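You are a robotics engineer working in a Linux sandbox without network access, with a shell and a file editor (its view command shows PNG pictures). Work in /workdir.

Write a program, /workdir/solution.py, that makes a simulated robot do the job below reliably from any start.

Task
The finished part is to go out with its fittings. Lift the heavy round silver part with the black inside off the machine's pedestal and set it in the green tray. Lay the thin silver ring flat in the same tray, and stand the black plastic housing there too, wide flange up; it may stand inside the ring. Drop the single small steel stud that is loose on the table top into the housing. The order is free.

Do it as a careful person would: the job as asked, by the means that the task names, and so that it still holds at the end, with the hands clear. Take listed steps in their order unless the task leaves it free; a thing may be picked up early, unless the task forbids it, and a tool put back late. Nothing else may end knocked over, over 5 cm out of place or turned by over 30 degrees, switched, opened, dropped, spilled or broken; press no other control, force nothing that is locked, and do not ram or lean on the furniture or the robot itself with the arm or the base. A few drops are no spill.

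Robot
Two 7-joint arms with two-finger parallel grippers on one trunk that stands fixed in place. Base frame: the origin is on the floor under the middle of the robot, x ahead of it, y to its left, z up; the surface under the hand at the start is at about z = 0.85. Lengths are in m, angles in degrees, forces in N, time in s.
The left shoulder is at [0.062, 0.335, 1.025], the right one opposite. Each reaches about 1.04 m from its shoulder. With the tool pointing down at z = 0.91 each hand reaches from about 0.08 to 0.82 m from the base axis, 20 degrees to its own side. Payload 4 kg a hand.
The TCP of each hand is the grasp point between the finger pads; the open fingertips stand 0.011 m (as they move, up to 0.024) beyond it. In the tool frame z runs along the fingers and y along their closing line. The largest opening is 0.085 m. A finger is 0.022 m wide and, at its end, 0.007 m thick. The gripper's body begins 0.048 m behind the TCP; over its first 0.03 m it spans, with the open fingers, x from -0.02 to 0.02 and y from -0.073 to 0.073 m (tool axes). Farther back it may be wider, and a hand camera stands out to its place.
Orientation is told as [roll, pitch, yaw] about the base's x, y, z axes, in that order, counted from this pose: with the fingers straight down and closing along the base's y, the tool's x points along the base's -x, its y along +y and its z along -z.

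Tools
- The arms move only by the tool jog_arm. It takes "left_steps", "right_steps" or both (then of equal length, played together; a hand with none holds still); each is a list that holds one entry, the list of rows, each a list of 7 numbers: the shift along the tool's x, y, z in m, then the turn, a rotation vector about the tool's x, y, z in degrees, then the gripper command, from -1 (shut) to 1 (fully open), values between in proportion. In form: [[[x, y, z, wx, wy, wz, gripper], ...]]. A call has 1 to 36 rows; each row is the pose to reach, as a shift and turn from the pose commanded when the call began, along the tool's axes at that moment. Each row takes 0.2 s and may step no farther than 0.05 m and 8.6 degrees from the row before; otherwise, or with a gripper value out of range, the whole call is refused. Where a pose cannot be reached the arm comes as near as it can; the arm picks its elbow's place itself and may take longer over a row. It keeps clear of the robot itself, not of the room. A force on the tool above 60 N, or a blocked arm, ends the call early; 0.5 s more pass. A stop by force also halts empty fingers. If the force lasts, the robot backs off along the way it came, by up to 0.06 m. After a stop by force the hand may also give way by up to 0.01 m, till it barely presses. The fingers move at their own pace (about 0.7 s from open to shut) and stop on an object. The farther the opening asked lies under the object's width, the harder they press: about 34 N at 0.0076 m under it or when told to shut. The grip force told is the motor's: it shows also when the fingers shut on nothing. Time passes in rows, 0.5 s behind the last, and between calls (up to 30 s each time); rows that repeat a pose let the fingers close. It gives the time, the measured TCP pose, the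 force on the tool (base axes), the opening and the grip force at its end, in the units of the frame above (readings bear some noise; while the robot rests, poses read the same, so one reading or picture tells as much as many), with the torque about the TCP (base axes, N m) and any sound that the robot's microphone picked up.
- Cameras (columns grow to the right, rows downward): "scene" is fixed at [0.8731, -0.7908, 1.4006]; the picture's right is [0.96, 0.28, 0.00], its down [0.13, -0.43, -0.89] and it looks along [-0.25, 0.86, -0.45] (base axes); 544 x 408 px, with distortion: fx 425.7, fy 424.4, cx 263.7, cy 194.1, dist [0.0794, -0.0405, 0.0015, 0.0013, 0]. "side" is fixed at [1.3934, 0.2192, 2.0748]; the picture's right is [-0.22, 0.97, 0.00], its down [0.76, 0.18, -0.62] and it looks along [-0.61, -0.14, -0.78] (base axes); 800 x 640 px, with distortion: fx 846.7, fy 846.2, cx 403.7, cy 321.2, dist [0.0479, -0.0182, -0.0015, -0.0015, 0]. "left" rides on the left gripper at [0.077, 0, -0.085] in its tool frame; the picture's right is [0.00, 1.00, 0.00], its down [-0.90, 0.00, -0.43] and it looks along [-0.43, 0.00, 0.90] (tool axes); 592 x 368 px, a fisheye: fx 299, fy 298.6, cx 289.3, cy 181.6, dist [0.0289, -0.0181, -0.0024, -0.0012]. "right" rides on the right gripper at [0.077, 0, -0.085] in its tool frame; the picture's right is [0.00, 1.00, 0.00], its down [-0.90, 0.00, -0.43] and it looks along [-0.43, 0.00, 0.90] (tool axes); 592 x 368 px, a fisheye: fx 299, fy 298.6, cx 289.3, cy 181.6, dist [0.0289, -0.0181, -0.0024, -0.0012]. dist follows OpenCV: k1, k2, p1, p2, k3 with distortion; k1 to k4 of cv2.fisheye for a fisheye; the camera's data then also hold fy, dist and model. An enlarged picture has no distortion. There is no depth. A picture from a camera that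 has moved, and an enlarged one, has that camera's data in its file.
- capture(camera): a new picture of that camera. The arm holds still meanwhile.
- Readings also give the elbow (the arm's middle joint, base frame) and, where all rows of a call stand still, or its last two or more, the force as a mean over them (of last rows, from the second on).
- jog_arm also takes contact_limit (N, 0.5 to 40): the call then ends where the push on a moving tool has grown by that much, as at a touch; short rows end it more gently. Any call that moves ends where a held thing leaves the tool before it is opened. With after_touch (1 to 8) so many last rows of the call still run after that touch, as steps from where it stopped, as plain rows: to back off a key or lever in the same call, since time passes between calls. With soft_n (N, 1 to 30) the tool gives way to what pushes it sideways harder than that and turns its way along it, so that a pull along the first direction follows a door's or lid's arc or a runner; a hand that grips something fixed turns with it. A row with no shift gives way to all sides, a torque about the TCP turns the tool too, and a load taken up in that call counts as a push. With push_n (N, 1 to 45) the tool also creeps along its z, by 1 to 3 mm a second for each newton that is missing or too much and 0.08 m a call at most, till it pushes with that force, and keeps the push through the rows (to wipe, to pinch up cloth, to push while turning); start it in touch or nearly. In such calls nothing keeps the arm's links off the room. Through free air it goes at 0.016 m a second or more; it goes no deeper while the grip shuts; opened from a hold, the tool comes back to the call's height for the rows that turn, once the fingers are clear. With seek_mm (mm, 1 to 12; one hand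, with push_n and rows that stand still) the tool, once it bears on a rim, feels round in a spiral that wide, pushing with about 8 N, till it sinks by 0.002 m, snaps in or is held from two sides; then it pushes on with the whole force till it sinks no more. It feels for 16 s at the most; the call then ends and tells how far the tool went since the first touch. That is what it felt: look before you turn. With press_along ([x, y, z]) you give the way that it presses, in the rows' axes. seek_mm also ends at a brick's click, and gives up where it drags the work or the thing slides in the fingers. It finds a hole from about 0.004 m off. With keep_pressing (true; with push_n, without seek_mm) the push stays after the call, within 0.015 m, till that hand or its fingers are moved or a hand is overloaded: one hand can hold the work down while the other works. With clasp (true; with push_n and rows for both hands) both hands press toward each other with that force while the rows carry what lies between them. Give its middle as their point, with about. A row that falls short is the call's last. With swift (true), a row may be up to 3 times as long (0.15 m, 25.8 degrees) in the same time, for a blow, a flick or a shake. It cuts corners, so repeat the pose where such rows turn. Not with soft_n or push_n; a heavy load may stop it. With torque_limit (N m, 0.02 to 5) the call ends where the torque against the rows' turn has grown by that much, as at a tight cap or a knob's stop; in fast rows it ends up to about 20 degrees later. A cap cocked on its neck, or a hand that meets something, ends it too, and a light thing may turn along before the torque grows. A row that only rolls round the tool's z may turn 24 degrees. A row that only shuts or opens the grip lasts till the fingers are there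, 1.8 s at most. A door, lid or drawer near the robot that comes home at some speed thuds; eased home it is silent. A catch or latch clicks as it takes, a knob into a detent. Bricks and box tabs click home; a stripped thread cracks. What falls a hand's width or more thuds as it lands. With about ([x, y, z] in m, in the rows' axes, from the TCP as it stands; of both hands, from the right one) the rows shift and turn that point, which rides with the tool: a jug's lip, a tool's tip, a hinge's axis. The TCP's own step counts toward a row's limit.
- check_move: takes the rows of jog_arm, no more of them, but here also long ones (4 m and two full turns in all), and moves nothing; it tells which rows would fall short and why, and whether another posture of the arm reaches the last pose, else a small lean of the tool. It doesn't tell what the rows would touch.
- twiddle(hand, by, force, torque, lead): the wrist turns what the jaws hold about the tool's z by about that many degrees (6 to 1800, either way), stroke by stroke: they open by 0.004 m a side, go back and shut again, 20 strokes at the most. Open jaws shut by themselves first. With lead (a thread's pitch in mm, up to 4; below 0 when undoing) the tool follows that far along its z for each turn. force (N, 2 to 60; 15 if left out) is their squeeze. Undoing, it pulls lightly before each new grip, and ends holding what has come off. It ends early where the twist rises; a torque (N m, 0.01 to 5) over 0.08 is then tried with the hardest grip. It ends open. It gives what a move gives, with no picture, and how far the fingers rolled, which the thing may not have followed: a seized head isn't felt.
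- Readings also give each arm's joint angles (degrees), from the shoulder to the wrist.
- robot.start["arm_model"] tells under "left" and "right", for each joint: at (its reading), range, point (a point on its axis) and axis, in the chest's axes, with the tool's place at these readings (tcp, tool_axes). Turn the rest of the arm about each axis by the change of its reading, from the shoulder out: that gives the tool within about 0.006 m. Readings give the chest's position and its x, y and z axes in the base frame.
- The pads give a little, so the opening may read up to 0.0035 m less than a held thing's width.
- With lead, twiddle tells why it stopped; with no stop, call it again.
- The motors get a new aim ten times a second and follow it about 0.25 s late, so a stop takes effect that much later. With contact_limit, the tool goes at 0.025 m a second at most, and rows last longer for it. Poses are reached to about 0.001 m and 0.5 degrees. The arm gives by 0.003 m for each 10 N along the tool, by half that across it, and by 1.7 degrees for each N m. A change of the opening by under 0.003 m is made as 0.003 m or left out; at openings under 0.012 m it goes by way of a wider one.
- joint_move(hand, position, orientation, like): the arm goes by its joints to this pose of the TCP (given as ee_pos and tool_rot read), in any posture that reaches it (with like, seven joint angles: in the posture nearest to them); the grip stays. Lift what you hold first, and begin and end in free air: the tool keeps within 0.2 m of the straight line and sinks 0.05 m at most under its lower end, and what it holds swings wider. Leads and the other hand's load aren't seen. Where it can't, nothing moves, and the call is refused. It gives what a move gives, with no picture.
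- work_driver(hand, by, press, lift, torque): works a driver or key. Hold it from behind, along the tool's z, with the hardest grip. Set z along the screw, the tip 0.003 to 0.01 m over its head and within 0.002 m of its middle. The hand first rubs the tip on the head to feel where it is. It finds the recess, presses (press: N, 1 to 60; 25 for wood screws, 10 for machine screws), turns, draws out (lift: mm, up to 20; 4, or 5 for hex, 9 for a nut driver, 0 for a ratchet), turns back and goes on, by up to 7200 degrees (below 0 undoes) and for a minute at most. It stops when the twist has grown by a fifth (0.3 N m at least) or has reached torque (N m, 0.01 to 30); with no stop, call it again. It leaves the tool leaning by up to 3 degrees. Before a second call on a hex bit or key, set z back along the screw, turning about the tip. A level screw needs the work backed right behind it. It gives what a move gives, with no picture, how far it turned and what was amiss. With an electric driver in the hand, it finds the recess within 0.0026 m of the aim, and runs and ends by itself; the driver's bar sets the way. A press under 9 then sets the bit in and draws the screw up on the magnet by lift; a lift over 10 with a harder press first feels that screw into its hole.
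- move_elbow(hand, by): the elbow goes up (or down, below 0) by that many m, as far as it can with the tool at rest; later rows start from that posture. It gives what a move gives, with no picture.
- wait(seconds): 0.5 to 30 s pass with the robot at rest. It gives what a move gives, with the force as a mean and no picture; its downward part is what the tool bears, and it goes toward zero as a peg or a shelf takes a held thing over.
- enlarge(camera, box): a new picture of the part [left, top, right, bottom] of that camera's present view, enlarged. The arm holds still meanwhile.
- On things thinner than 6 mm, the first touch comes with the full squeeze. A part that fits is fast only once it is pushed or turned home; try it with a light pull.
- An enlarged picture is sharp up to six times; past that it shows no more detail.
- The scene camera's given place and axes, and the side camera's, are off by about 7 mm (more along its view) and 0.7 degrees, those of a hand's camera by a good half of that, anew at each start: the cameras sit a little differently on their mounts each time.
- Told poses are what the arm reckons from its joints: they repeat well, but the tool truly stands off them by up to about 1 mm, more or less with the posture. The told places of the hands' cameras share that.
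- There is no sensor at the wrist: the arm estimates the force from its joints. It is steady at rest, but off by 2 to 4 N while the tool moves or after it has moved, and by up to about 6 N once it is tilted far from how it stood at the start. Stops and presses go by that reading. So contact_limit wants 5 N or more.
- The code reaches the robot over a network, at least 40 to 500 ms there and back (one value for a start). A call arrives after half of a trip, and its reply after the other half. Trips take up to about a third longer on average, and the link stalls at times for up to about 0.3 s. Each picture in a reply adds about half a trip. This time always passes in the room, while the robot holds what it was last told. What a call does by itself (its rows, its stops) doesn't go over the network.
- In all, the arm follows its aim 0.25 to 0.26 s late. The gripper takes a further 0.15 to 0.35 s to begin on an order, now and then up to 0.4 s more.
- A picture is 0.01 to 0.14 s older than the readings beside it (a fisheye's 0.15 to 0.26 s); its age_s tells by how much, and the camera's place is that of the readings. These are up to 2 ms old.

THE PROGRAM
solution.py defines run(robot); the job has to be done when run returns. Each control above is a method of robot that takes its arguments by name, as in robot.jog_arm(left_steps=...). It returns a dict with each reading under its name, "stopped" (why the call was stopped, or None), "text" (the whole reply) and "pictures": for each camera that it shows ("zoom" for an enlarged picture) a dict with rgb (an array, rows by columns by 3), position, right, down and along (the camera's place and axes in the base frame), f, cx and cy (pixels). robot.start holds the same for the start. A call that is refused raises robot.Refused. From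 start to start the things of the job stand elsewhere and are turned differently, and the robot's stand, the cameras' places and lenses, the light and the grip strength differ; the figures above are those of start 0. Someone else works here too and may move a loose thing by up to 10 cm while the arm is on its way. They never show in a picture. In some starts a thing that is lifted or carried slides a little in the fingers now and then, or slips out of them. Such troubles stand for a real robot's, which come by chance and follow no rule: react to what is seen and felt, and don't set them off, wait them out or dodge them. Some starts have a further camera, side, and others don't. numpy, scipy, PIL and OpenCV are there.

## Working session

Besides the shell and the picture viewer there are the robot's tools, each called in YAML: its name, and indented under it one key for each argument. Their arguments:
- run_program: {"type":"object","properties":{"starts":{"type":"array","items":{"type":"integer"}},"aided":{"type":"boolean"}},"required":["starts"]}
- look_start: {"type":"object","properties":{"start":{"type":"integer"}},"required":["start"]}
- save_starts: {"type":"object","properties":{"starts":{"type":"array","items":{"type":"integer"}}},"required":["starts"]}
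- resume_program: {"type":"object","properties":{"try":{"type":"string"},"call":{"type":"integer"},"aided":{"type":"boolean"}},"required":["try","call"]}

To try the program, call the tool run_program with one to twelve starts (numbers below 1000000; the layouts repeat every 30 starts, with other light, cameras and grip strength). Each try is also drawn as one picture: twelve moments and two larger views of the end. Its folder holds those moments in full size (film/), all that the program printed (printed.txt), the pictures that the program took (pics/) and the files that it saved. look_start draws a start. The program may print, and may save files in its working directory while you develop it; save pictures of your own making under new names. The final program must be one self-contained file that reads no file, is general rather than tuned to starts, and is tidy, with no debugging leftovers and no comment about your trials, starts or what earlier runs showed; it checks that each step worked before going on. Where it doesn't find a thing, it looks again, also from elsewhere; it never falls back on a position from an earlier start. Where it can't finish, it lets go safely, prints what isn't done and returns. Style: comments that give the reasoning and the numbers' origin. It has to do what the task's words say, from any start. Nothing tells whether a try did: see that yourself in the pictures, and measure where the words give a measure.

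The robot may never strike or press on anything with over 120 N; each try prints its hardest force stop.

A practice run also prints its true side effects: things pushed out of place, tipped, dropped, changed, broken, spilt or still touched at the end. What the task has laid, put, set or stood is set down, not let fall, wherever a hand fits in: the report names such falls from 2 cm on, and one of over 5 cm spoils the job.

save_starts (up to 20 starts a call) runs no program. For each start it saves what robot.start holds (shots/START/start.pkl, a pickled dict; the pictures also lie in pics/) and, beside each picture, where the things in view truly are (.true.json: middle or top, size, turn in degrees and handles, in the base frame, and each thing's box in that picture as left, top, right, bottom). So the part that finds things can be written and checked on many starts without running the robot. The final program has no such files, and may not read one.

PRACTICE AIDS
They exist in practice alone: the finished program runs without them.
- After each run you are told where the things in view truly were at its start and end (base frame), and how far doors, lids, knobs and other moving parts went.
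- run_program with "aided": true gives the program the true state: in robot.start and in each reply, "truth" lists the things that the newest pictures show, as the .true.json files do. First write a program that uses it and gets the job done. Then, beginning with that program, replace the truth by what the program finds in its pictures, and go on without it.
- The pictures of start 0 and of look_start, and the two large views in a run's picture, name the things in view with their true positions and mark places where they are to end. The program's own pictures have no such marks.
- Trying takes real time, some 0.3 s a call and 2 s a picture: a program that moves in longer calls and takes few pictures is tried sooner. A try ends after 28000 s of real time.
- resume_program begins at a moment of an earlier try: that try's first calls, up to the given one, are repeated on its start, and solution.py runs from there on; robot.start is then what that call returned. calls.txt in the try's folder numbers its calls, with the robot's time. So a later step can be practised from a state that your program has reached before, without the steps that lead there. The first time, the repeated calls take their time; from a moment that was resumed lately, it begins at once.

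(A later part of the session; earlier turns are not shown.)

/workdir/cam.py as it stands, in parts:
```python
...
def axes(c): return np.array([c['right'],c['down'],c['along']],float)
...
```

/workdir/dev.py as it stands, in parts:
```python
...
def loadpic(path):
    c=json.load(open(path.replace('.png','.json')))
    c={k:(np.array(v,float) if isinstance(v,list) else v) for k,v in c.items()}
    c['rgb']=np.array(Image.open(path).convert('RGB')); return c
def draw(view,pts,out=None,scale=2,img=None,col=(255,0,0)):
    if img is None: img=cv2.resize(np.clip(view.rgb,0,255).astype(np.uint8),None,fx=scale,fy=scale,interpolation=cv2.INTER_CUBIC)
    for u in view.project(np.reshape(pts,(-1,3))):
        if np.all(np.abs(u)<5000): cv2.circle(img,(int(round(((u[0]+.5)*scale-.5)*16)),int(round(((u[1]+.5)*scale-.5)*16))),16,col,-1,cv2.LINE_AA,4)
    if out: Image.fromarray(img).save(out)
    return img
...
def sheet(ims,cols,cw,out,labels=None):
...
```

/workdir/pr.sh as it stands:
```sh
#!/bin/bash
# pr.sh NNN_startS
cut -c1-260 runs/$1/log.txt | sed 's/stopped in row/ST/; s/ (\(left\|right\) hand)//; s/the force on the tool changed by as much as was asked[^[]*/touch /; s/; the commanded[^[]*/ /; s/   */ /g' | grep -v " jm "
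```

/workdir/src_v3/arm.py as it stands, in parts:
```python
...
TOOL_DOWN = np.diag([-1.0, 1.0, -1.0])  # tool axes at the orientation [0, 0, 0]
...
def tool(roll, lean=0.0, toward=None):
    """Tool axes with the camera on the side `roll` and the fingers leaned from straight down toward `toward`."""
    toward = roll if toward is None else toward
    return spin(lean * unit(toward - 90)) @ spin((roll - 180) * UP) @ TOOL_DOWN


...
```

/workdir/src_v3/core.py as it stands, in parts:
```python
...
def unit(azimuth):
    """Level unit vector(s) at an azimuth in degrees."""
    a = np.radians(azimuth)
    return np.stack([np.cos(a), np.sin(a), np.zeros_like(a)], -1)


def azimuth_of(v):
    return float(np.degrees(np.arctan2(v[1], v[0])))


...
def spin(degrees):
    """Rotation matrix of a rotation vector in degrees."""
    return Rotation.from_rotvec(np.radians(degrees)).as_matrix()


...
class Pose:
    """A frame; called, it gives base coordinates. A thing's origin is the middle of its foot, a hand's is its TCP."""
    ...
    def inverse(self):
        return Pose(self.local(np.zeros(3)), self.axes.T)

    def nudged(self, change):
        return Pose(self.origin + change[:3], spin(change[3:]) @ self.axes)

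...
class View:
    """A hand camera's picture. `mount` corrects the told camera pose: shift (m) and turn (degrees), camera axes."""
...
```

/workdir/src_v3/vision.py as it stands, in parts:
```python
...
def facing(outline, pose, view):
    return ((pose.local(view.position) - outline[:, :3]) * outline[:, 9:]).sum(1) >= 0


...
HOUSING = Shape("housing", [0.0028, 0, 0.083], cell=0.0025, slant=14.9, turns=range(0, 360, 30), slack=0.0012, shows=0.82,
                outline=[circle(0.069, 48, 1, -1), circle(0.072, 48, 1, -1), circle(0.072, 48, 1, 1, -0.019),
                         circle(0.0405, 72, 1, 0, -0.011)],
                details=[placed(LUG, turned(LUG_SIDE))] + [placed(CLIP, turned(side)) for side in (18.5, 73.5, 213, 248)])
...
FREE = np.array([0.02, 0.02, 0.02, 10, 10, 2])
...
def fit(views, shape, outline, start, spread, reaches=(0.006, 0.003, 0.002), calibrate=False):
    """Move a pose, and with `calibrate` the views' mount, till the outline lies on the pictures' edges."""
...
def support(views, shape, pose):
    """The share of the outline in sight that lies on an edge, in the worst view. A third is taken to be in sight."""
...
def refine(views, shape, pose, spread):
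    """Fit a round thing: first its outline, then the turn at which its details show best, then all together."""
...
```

View /workdir/m.png

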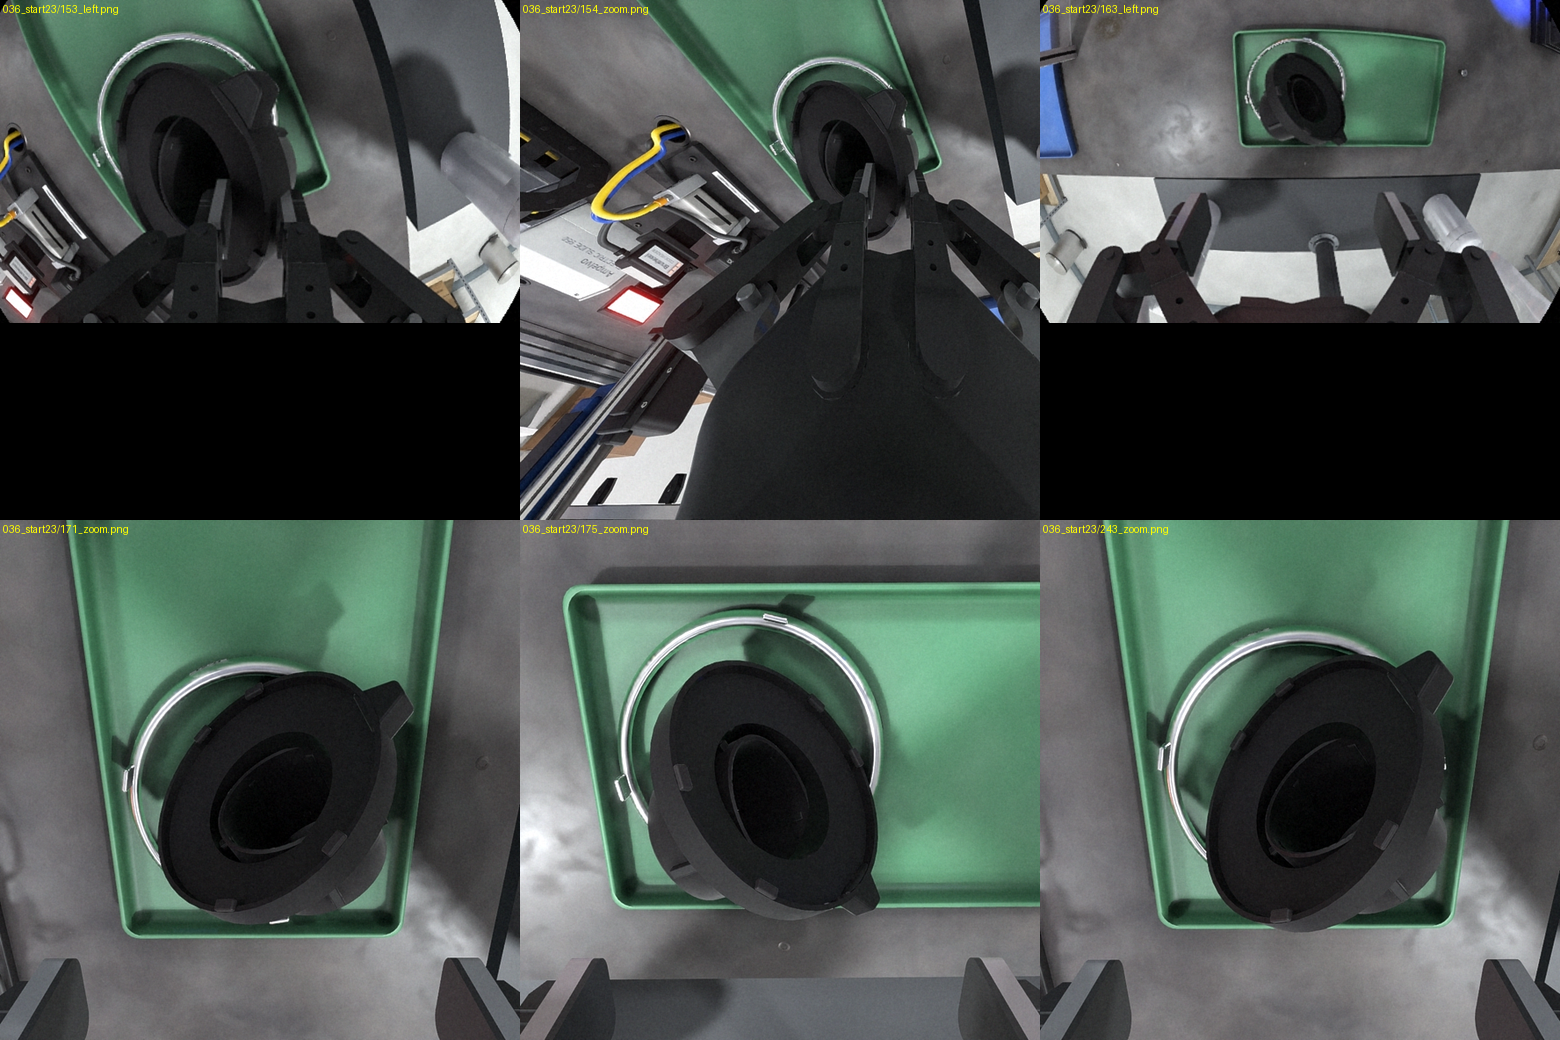

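```bash
cd /workdir && ./pr.sh 036_start23 | sed -n 18,28p; sed -n 135,160p runs/036_start23/calls.txt | cut -c1-150; grep -h "in hand housing" runs/03[356]*/log.txt | cut -c1-120; cat dev.py | head -50
```

```text
 175.0 sighting housing: [0.4682 0.3146 0.8535] t2.1 y141.6 0.7986 | true None
 188.1 measured housing: [0.4664 0.3164 0.8513] t0.3 y141.5 0.8615 | true None
 200.2 unmoved housing: [0.4661 0.3172 0.85 ] t0.0 y141.5 0.81 0.0004 | true None
 206.0 #119 l [0.4315 0.2731 0.9319] [-0.3, 0.0, 141.5] w0.0317 g41.7 F[1.0, -2.0, 4.3] [6, 17, -4, 109, 2, 54, 28]
 207.5 #120 l [0.4311 0.2732 0.9774] [0.2, -0.1, 141.6] w0.0313 g40.5 F[-0.3, -0.3, -0.9] [5, 14, -4, 104, 1, 62, 29]
 212.7 #121 l [0.355 0.1094 0.977 ] [0.1, 0.0, 65.2] w0.023 g42.6 F[1.0, -0.2, -1.0] [17, 14, -24, 105, 7, 62, 71]
 214.0 #122 l [0.355 0.1094 0.977 ] [0.1, 0.0, 65.2] w0.023 g42.5 F[1.1, -0.3, -1.2] [17, 14, -24, 105, 7, 62, 71]
 216.7 in hand housing: [0.3508 0.1121 0.8813] t33.7 y70.8 0.5016 [-0.0127 0.0087 -0.0285] | true None
 219.0 #128 l [0.355 0.1094 0.977 ] [0.1, 0.0, 65.2] w0.023 g42.8 F[1.1, -0.2, -1.3] [17, 14, -24, 105, 7, 62, 71]
 220.2 #129 l [0.3549 0.1094 0.9761] [0.1, -0.1, 65.3] w0.023 g42.7 F[1.6, 0.5, 1.9] ST 3: touch [17, 14, -24, 105, 7, 62, 71]
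 230.1 sighting housing: [0.3811 0.0536 0.8709] t25.0 y83.2 0.4085 | true None
135 230.2 s capture
136 236.3 s jog_arm
137 237.5 s wait
138 237.7 s capture
139 242.2 s jog_arm
140 243.4 s wait
141 243.6 s capture
142 243.9 s enlarge
143 247.1 s jog_arm
144 248.3 s wait
145 248.5 s capture
146 248.8 s enlarge
147 259.2 s jog_arm
148 260.3 s wait
149 260.5 s capture
150 267.0 s jog_arm
151 268.2 s wait
152 268.4 s capture
153 274.3 s jog_arm
154 275.4 s wait
155 275.6 s capture
156 281.9 s jog_arm
157 283.1 s wait
158 283.3 s capture
159 290.2 s jog_arm
160 291.4 s wait
 196.0 in hand housing: [0.4227 0.0892 0.8903] t1.8 y33.9 0.8333 [ 0.008   0.0043 -0.0049] | true [0.416,0.090,0.941] t4
 294.6 in hand housing: [0.4092 0.0918 0.9106] t5.8 y-66.1 0.5208 [ 0.0009 -0.0022  0.0145] | true [0.415,0.090,0.930] t
 217.6 in hand housing: [0.4114 0.1294 0.931 ] t45.6 y38.4 0.4267 [-0.0072 -0.0113  0.0129] | true [0.402,0.093,0.927] t
 259.1 in hand housing: [0.3904 0.1228 0.9322] t34.9 y69.0 0.4714 [-0.0129 -0.0069  0.0226] | true [0.400,0.092,0.933] t
 300.9 in hand housing: [0.3849 0.1063 0.9081] t23.5 y-154.0 0.7746 [-0.0054 -0.0041  0.005 ] | true [0.412,0.089,0.946]
 199.4 in hand housing: [0.4276 0.1413 0.8906] t2.9 y62.3 0.806 [ 0.0033  0.0069 -0.0058] | true [0.420,0.140,0.940] t4 
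 184.4 in hand housing: [0.4318 0.0309 0.8979] t4.5 y37.9 0.7576 [ 0.0062 -0.0026  0.0023] | true [0.420,0.040,0.941] t3
 196.1 in hand housing: [0.3616 0.057  0.9185] t33.6 y105.8 0.5333 [ 0.0031 -0.014   0.0087] | true [0.386,0.073,0.916] 
 233.1 in hand housing: [0.3625 0.0959 0.9266] t34.0 y106.5 0.5286 [ 0.0025 -0.0048  0.018 ] | true [0.398,0.079,0.940] 
 301.6 in hand housing: [0.4233 0.1287 0.9293] t46.5 y44.3 0.4795 [-0.0063 -0.0041  0.0113] | true [0.400,0.099,0.942] t
 342.9 in hand housing: [0.4022 0.0781 0.8944] t4.2 y-35.0 0.9483 [-0.0011 -0.0026 -0.0024] | true [0.404,0.087,0.943] t
 476.3 in hand housing: [0.3995 0.0755 0.8937] t5.2 y-45.2 0.9298 [-0.0007 -0.0035 -0.0026] | true [0.404,0.087,0.940] t
 515.5 in hand housing: [0.4018 0.0778 0.8927] t4.6 y-39.1 0.9492 [-0.001 -0.003 -0.003] | true [0.404,0.087,0.940] t6 y
 555.7 in hand housing: [0.3707 0.0929 0.8998] t24.0 y167.2 0.8784 [-0.0018 -0.0033 -0.0014] | true [0.404,0.087,0.940] 
 595.0 in hand housing: [0.3765 0.1022 0.898 ] t24.7 y138.7 0.8514 [-0.0015 -0.0026 -0.0031] | true [0.405,0.086,0.939] 
 635.0 in hand housing: [0.3987 0.0887 0.8882] t3.6 y-115.7 0.6849 [-0.007  -0.0035 -0.0081] | true [0.404,0.086,0.939] 
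 213.2 in hand housing: [0.4001 0.1398 0.8972] t4.4 y-125.8 0.9273 [-0.0066 -0.0024  0.0015] | true [0.409,0.133,0.941] 
 163.2 in hand housing: [0.2965 0.1318 0.9397] t41.0 y61.2 0.7031 [-0.0123 -0.0045  0.0254] | true [0.311,0.084,0.941] t
 230.8 in hand housing: [0.4226 0.0967 0.8996] t9.1 y56.0 0.65 [0.0076 0.0021 0.0027] | true [0.404,0.089,0.940] t4 y9.0
 233.7 in hand housing: [0.4169 0.0429 0.8969] t4.9 y-136.2 0.9286 [-0.0069 -0.001   0.0008] | true [0.428,0.035,0.942] 
 187.7 in hand housing: [0.3637 0.1725 0.932 ] t32.8 y4.1 0.7538 [-0.0113 -0.002   0.0236] | true [0.359,0.133,0.941] t4
 202.6 in hand housing: [0.3536 0.1286 0.9297] t36.0 y25.1 0.7101 [-0.0093  0.0021  0.019 ] | true [0.343,0.085,0.941] t
 176.9 in hand housing: [0.4122 0.1315 0.9329] t37.6 y49.4 0.7656 [-0.0121  0.0011  0.0218] | true [0.413,0.084,0.942] t
  49.4 in hand housing: [0.354  0.3608 0.8918] t4.7 y127.0 0.9448 [-0.002   0.0012 -0.0044] | true [0.358,0.355,0.941] t
  57.0 in hand housing: [0.3539 0.361  0.8909] t4.8 y127.0 0.9229 [-0.0022  0.0013 -0.0051] | true [0.358,0.355,0.940] t
  86.9 in hand housing: [0.3523 0.3607 0.8946] t1.6 y129.6 0.9091 [-0.0035  0.002  -0.0018] | true [0.353,0.355,0.944] t
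  94.6 in hand housing: [0.3484 0.3624 0.8917] t5.2 y126.4 0.9473 [-0.0014  0.0009 -0.0042] | true [0.353,0.355,0.941] t
 124.1 in hand housing: [0.3474 0.3619 0.8955] t0.7 y131.8 0.9473 [-0.004   0.0022 -0.0009] | true [0.348,0.355,0.945] t
 131.6 in hand housing: [0.3467 0.3617 0.8953] t0.9 y131.8 0.9558 [-0.0032  0.0019 -0.0008] | true [0.347,0.355,0.945] t
 162.1 in hand housing: [0.3476 0.3703 0.8929] t2.5 y128.6 0.8758 [-0.0023  0.0053 -0.0035] | true [0.346,0.362,0.942] t
 169.7 in hand housing: [0.3472 0.3728 0.8937] t4.3 y129.3 0.9424 [-0.002   0.0047 -0.0025] | true [0.346,0.361,0.942] t
  41.4 in hand housing: [0.4215 0.318  0.8935] t7.7 y-125.0 0.8776 [-0.0021 -0.0011 -0.0033] | true [0.423,0.323,0.941] 
  47.6 in hand housing: [0.4248 0.3158 0.8924] t10.4 y-127.5 0.8514 [-0.0013  0.0003 -0.0046] | true [0.425,0.323,0.939]
  73.3 in hand housing: [0.4241 0.3135 0.8963] t4.9 y-125.1 0.835 [-0.0024 -0.0026 -0.0009] | true [0.427,0.317,0.944] t
  79.6 in hand housing: [0.425  0.3135 0.8962] t5.6 y-125.1 0.835 [-0.0029 -0.0025 -0.    ] | true [0.427,0.317,0.944] t
 104.7 in hand housing: [0.4225 0.3113 0.8966] t3.6 y-123.7 0.8202 [-0.0016 -0.0021  0.0007] | true [0.427,0.314,0.945] 
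 111.1 in hand housing: [0.4219 0.3114 0.8967] t3.0 y-123.6 0.8202 [-0.0018 -0.0027  0.0002] | true [0.427,0.314,0.945] 
 137.1 in hand housing: [0.4001 0.3302 0.8975] t18.9 y-172.7 0.7156 [-0.0046 -0.0038 -0.0022] | true [0.420,0.312,0.942]
 143.2 in hand housing: [0.4084 0.3137 0.893 ] t4.9 y-124.7 0.9472 [-0.0041 -0.0022 -0.0033] | true [0.421,0.312,0.942] 
  42.1 in hand housing: [0.3771 0.3063 0.8913] t6.4 y30.4 0.9372 [ 0.0015  0.0017 -0.0056] | true [0.374,0.303,0.941] t5
  48.5 in hand housing: [0.3768 0.3061 0.891 ] t6.5 y30.6 0.9259 [ 0.0009  0.0021 -0.0051] | true [0.374,0.302,0.941] t6
  76.1 in hand housing: [0.3788 0.3089 0.892 ] t3.2 y29.1 0.9062 [ 0.0016  0.0024 -0.0031] | true [0.373,0.308,0.942] t3
  82.6 in hand housing: [0.3779 0.3092 0.893 ] t3.5 y29.1 0.9146 [ 0.0004  0.0025 -0.0021] | true [0.372,0.308,0.942] t3
 110.5 in hand housing: [0.3792 0.3108 0.8946] t2.1 y33.2 0.9372 [ 0.0022  0.0029 -0.0005] | true [0.375,0.312,0.944] t1
 117.0 in hand housing: [0.3793 0.3109 0.8943] t2.1 y33.2 0.9598 [ 0.0021  0.0028 -0.0007] | true [0.375,0.312,0.944] t1
 145.1 in hand housing: [0.393  0.3058 0.8945] t6.0 y30.0 0.9364 [ 0.005   0.0013 -0.0017] | true [0.381,0.312,0.943] t4
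 151.8 in hand housing: [0.3931 0.3058 0.894 ] t6.1 y30.0 0.9778 [ 0.0049  0.0007 -0.0022] | true [0.381,0.312,0.942] t5
 281.6 in hand housing: [0.3402 0.1416 0.8959] t1.2 y41.8 0.9364 [-0.0002  0.0036 -0.0002] | true None
 275.2 in hand housing: [0.3185 0.1566 0.8879] t13.6 y40.4 0.7622 [-0.0021 -0.0006 -0.0101] | true None
 178.6 in hand housing: [0.3237 0.0895 0.8949] t1.3 y67.0 0.9118 [ 0.0003  0.0027 -0.0011] | true None
 176.1 in hand housing: [0.4182 0.1901 0.895 ] t1.3 y67.7 0.9364 [-0.0008  0.0034 -0.0009] | true None
 204.1 in hand housing: [0.4132 0.141  0.9   ] t3.2 y68.9 0.7761 [-0.004   0.0042  0.0036] | true None
 214.9 in hand housing: [0.4326 0.0852 0.8946] t2.0 y-43.8 1.0827 [ 0.0016 -0.0023 -0.0012] | true None
 200.3 in hand housing: [0.3073 0.0932 0.894 ] t2.6 y46.0 0.9198 [-0.0001  0.0029 -0.0022] | true None
 216.7 in hand housing: [0.3508 0.1121 0.8813] t33.7 y70.8 0.5016 [-0.0127  0.0087 -0.0285] | true None
 226.4 in hand housing: [0.4258 0.0818 0.8942] t2.4 y-142.7 0.9664 [-0.0012 -0.002  -0.0014] | true None
 211.8 in hand housing: [0.4043 0.0892 0.8938] t1.5 y-59.6 1.0105 [-0.     -0.0006 -0.0017] | true None
 182.9 in hand housing: [0.4358 0.1335 0.8954] t2.4 y-122.9 1.0056 [-0.0021 -0.0015 -0.0007] | true None
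 213.7 in hand housing: [0.4288 0.0863 0.8953] t0.8 y-43.7 1.0276 [ 0.0027 -0.0013 -0.0003] | true None
import json,glob,re,pickle
import numpy as np, cv2
from PIL import Image
def loadpic(path):
    c=json.load(open(path.replace('.png','.json')))
    c={k:(np.array(v,float) if isinstance(v,list) else v) for k,v in c.items()}
    c['rgb']=np.array(Image.open(path).convert('RGB')); return c
def draw(view,pts,out=None,scale=2,img=None,col=(255,0,0)):
    if img is None: img=cv2.resize(np.clip(view.rgb,0,255).astype(np.uint8),None,fx=scale,fy=scale,interpolation=cv2.INTER_CUBIC)
    for u in view.project(np.reshape(pts,(-1,3))):
        if np.all(np.abs(u)<5000): cv2.circle(img,(int(round(((u[0]+.5)*scale-.5)*16)),int(round(((u[1]+.5)*scale-.5)*16))),16,col,-1,cv2.LINE_AA,4)
    if out: Image.fromarray(img).save(out)
    return img
def survey(s):
    f=glob.glob(f'/workdir/runs/*_start{s}/survey.pkl')[-1]; return pickle.load(open(f,'rb'))
def sheet(ims,cols,cw,out,labels=None):
    ims=[np.clip(i,0,255).astype(np.uint8) for i in ims]
    ims=[cv2.resize(i,(cw,int(i.shape[0]*cw/i.shape[1])),interpolation=cv2.INTER_AREA) for i in ims]
    if labels:
        for i,l in zip(ims,labels): cv2.putText(i,str(l),(3,13),0,0.45,(255,255,0))
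    rows=[ims[k:k+cols] for k in range(0,len(ims),cols)]
    W=np.zeros((sum(max(i.shape[0] for i in r) for r in rows),cols*cw,3),np.uint8); y=0
    for r in rows:
        for k,i in enumerate(r): W[y:y+i.shape[0],k*cw:(k+1)*cw]=i
        y+=max(i.shape[0] for i in r)
    Image.fromarray(W).save(out)
```

```bash
cd /workdir && cat > g5.py <<'E'
from h4 import *
P='runs/036_start23/pics/'
mount=np.array([0.0005,0.0041,-0.0122,0.4437,-0.3321,0.099])
hand=Pose([0.355,0.1094,0.977],Rotation.from_euler('xyz',[0.1,0,65.2],degrees=True).as_matrix()@TOOL_DOWN)
grip=Pose([0,0.056,0.081],tool(180))
V=[View(loadpic(P+'153_left.png'),mount,0.023)]
expected=hand@grip.inverse(); pivot=unit(azimuth_of(expected.origin-hand.origin)+90)
def f(seed):
    r=np.random.default_rng(seed); a=r.uniform(30,70)
    start=(Pose(hand.origin,spin(r.normal(0,1,3)*[10,10,10])@spin(a*pivot)@hand.axes)@grip.inverse()).nudged(np.r_[r.normal(0,0.006,3),0,0,0])
    p=fit(V,HOUSING,HOUSING.whole,start,FREE,(0.01,0.006,0.003,0.002))
    p=refine(V,HOUSING,p,FREE)
    return support(V,HOUSING,p),p
R=sorted(Pool(2).map(f,range(200)),key=lambda r:-r[0])
ims=[]
for s,p in R[:6]:
    g=(p@HOUSING.face).inverse()@hand
    print(round(s,2),round(p.tilt,1),round(p.yaw,1),p(HOUSING.middle),g.origin,g.axes[:,2],g.axes[:,1])
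    o=HOUSING.whole[facing(HOUSING.whole,p,V[0])]
    im=draw(V[0],p(o[:,:3]),scale=3,img=cv2.resize((255*(V[0].rgb/255)**0.55).astype(np.uint8),None,fx=3,fy=3,interpolation=cv2.INTER_CUBIC))
    ims.append(im[150:1050,330:1080])
sheet(ims[:3],3,520,'m.png')
E
time python3 g5.py
```

```text
0.65 57.5 173.5 [0.3855 0.0879 0.9793] [ 0.0238 -0.0113 -0.0266] [-0.6669  0.1195 -0.7355] [ 0.7229 -0.1353 -0.6775]
0.63 56.9 173.3 [0.3855 0.0883 0.979 ] [ 0.024  -0.0113 -0.0259] [-0.6607  0.1128 -0.7421] [ 0.728  -0.1444 -0.6702]
0.63 39.7 56.6 [0.38   0.1007 0.9907] [ 0.0025  0.0109 -0.0277] [ 0.3188 -0.6244 -0.7131] [ 0.0201  0.7566 -0.6536]
0.62 56.7 173.7 [0.3853 0.0886 0.9793] [ 0.0237 -0.0114 -0.0257] [-0.6576  0.1116 -0.745 ] [ 0.729  -0.1549 -0.6667]
0.62 59.1 165.2 [0.3862 0.0871 0.9794] [ 0.0246 -0.0086 -0.0282] [-0.6929  0.0794 -0.7166] [ 0.7158 -0.0434 -0.6969]
0.62 63.0 64.0 [0.3719 0.0971 0.9784] [ 0.0084  0.0081 -0.0173] [ 0.1437 -0.8902 -0.4324] [ 0.2093  0.4544 -0.8659]
real	0m13.199s
user	0m22.889s
sys	0m1.633s
```

View /workdir/m.png

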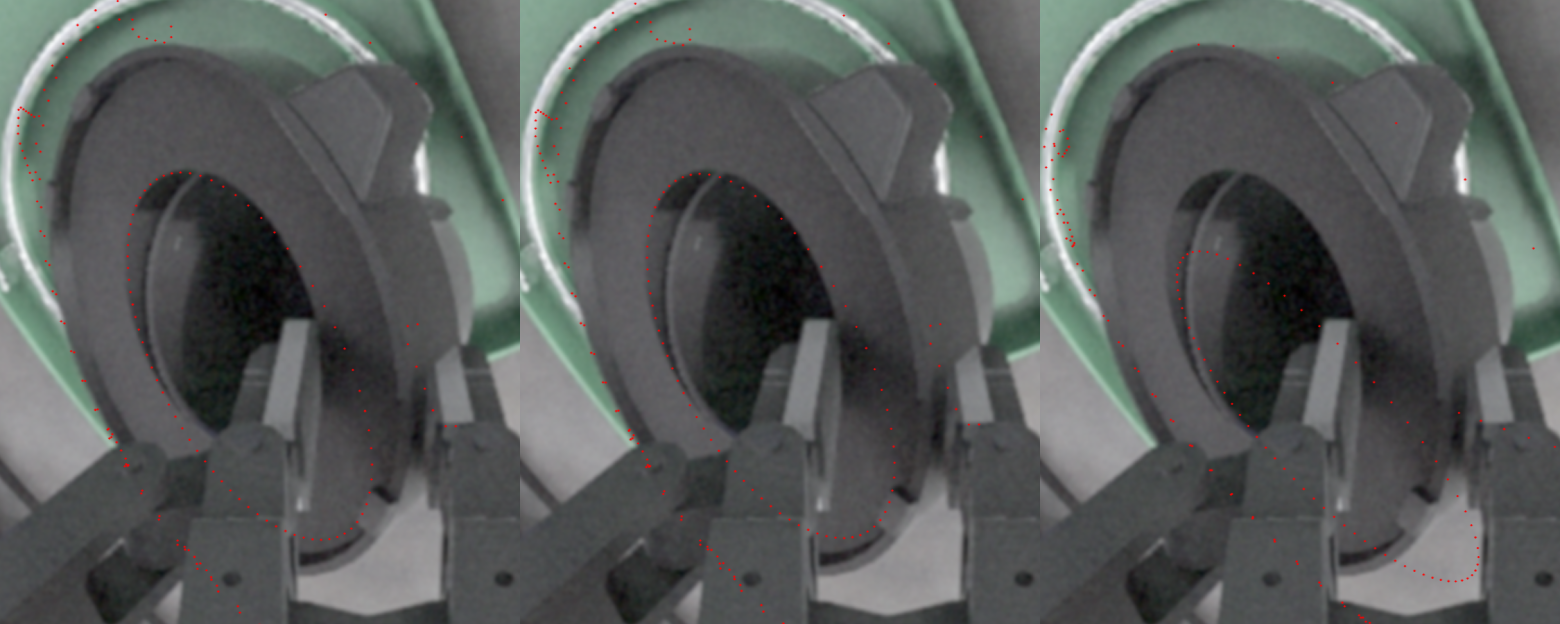

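```bash
cd /workdir && sed -i 's/.nudged(np.r_\[r.normal(0,0.006,3),0,0,0\])/.nudged(np.r_[r.normal(0,0.006,3)-[0,0,r.uniform(0,0.03)],0,0,0])/; s/range(200)/range(600)/' g5.py && time python3 g5.py
```

```text
0.96 41.4 54.1 [0.4017 0.0918 0.9411] [-0.0018  0.0614 -0.0002] [-0.098  -0.588  -0.8029] [-0.0338  0.8083 -0.5878]
0.68 66.7 44.3 [0.3743 0.1013 0.9632] [-0.0045  0.0204 -0.0138] [ 0.0831 -0.9174 -0.3891] [-0.1251  0.3778 -0.9174]
0.68 25.8 -37.1 [0.3838 0.0904 0.9794] [-0.0258  0.0012 -0.023 ] [ 0.604   0.1986 -0.7718] [-0.765  -0.1272 -0.6314]
0.67 33.2 31.5 [0.385  0.09   0.9786] [-0.009   0.0251 -0.0238] [ 0.3928 -0.5137 -0.7627] [-0.3937  0.6556 -0.6443]
0.67 40.3 55.9 [0.4012 0.093  0.9388] [-0.0027  0.0621  0.0017] [-0.0483 -0.5936 -0.8033] [-0.0024  0.8043 -0.5942]
0.65 53.5 58.7 [0.3752 0.0937 0.9768] [ 0.008   0.0157 -0.0186] [ 0.2709 -0.7938 -0.5445] [ 0.0983  0.5855 -0.8047]
real	0m34.708s
user	1m3.695s
sys	0m4.615s
```

View /workdir/m.png

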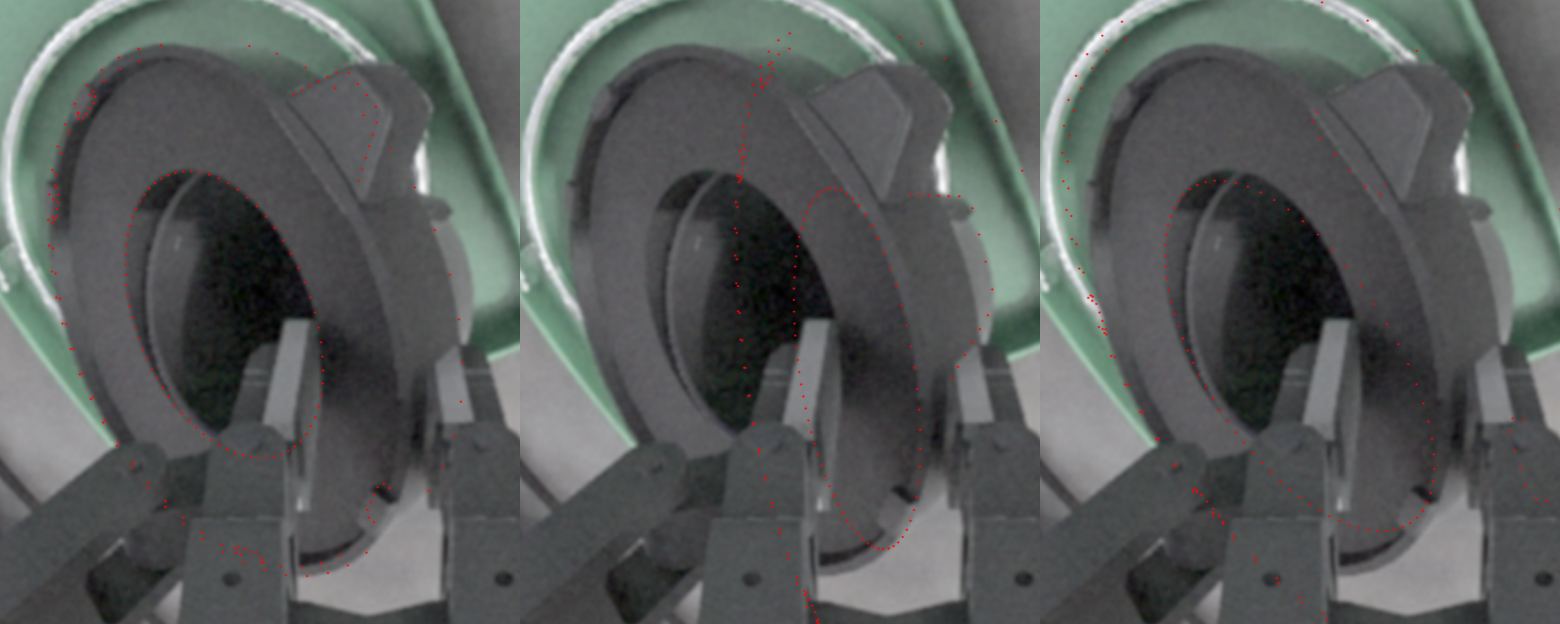

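```bash
cd /workdir && cp -r src src_v4 && for n in housing ring "round part"; do echo $n; grep -h "measured $n" runs/03[56]*/log.txt runs/040*/log.txt | sed 's/.* t\([0-9.]*\) y[-0-9.]* \([0-9.]*\) .*/\2(t\1)/' | sort | tr '\n' ' '; echo; done; ./pr.sh 036_start21 | grep "round part" | tail -22; ./pr.sh 036_start21 | head -4; ./pr.sh 036_start23 | head -3
```

```text
housing
0.5244(t51.5) 0.5366(t14.6) 0.7866(t1.3) 0.811(t2.3) 0.8433(t0.8) 0.8452(t0.7) 0.8615(t0.3) 0.8676(t0.1) 0.8797(t1.1) 0.8843(t2.2) 0.8921(t0.5) 0.8976(t68.6) 0.9024(t0.2) 0.9033(t0.3) 0.904(t1.7) 0.9283(t0.6) 0.9316(t0.4) 0.9329(t1.2) 0.9418(t1.0) 0.9485(t0.4) 0.9542(t0.6) 0.9711(t0.2) 0.9814(t1.8) 0.9817(t1.3) 1.0011(t0.2) 1.0106(t0.4) 1.0276(t0.4) 
ring
0.7396(t2.2) 0.7604(t1.9) 0.7812(t1.7) 0.7812(t2.6) 0.8438(t1.5) 0.8646(t0.5) 0.8646(t1.9) 0.875(t0.7) 0.875(t1.6) 0.8854(t0.6) 0.8854(t1.3) 0.8958(t1.1) 0.9062(t1.7) 0.9062(t1.7) 0.9167(t0.7) 0.9167(t1.5) 0.9271(t0.3) 0.9271(t1.4) 0.9271(t2.0) 0.9375(t1.0) 0.9375(t1.4) 0.9479(t0.8) 0.9479(t1.4) 0.9479(t1.4) 0.9583(t1.2) 0.9583(t1.3) 0.9583(t1.4) 0.9583(t1.6) 0.9688(t1.3) 
round part
0.5917(t20.1) 0.7917(t2.2) 0.7949(t6.2) 0.8(t1.5) 0.8056(t6.3) 0.8083(t0.8) 0.8167(t1.2) 0.819(t5.8) 0.825(t1.1) 0.825(t1.2) 0.825(t1.3) 0.825(t1.5) 0.8319(t0.6) 0.8417(t1.2) 0.8417(t1.2) 0.8417(t5.0) 0.8417(t5.6) 0.8487(t0.6) 0.85(t1.0) 0.85(t1.1) 0.85(t1.1) 0.85(t1.4) 0.85(t5.9) 0.8583(t0.9) 0.8583(t1.0) 0.8583(t2.8) 0.8583(t5.8) 0.8583(t6.1) 0.8667(t0.9) 0.8667(t4.6) 0.8667(t5.7) 0.875(t0.8) 0.875(t3.2) 0.875(t4.8) 0.8833(t0.9) 0.8917(t0.8) 0.8917(t1.1) 0.8917(t1.2) 0.9(t1.0) 0.9048(t15.9) 0.9083(t0.7) 0.9083(t1.0) 0.9167(t2.3) 0.925(t0.7) 0.9412(t16.2) 0.95(t0.6) 0.95(t1.0) 0.9583(t0.8) 0.9583(t1.3) 0.9583(t1.5) 0.9664(t9.6) 0.9667(t0.9) 0.9833(t1.0) 
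 323.0 sighting round part: [ 0.9262 -0.1354 0.9623] t1.4 y131.6 0.825 | true None
 325.9 measured round part: [ 0.9259 -0.1361 0.962 ] t1.1 y-47.8 0.85 | true None
 349.2 sighting round part: [ 0.9236 -0.1387 0.9621] t2.2 y73.2 0.8417 | true None
 352.0 measured round part: [ 0.924 -0.1393 0.9614] t1.5 y-47.0 0.8 | true None
 371.6 sighting round part: [ 0.9251 -0.1399 0.9618] t2.4 y74.5 0.8333 | true None
 374.4 measured round part: [ 0.9255 -0.1407 0.9612] t1.2 y134.1 0.8167 | true None
 393.9 sighting round part: [ 0.9238 -0.1396 0.963 ] t2.5 y74.5 0.8417 | true None
 396.8 measured round part: [ 0.9245 -0.1403 0.962 ] t1.5 y134.2 0.825 | true None
 417.4 sighting round part: [ 0.9259 -0.14 0.9618] t2.9 y136.0 0.8167 | true None
 420.3 measured round part: [ 0.9258 -0.1411 0.9615] t1.3 y-104.8 0.825 | true None
 443.5 sighting round part: [ 0.8521 -0.1678 0.9762] t5.4 y12.5 0.6571 | true None
 446.2 measured round part: [ 0.8665 -0.1698 0.961 ] t15.9 y17.8 0.9048 | true None
 481.3 sighting round part: [ 0.6553 -0.1743 0.8904] t22.1 y156.3 0.575 | true None
 490.7 measured round part: [ 0.6564 -0.182 0.8958] t20.1 y-35.9 0.5917 | true None
 20.8 calibrated green tray: [0.4302 0.0003 0.85 ] t0.0 y90.2 [ 0.0027 -0.0012 -0.0034 -0.2218 -0.2407 0.2167] 0.9868 | true None
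 52.3 calibrated green tray: [ 0.4288 -0.0016 0.85 ] t0.0 y89.9 [ 0.0012 0.0024 0.0022 0.1297 0.0787 -0.4116] 1.0 | true None
 56.4 sighting ring: [ 0.6402 -0.194 0.8528] t3.6 y5.8 1.0 | true None
 66.1 measured ring: [ 0.6402 -0.1936 0.8499] t1.7 y5.7 0.9062 | true None
 20.7 calibrated green tray: [0.4062 0.0001 0.85 ] t0.0 y90.2 [ 0.0005 0.0041 -0.0122 0.4437 -0.3321 0.099 ] 1.0 | true None
 54.5 calibrated green tray: [ 0.4059 -0.0015 0.85 ] t0.0 y89.9 [-0.0023 -0.0048 -0.003 -0.0239 -0.2223 0.3936] 1.0 | true None
 59.1 sighting ring: [ 0.6348 -0.1227 0.8531] t2.4 y-90.2 1.0 | true None
```

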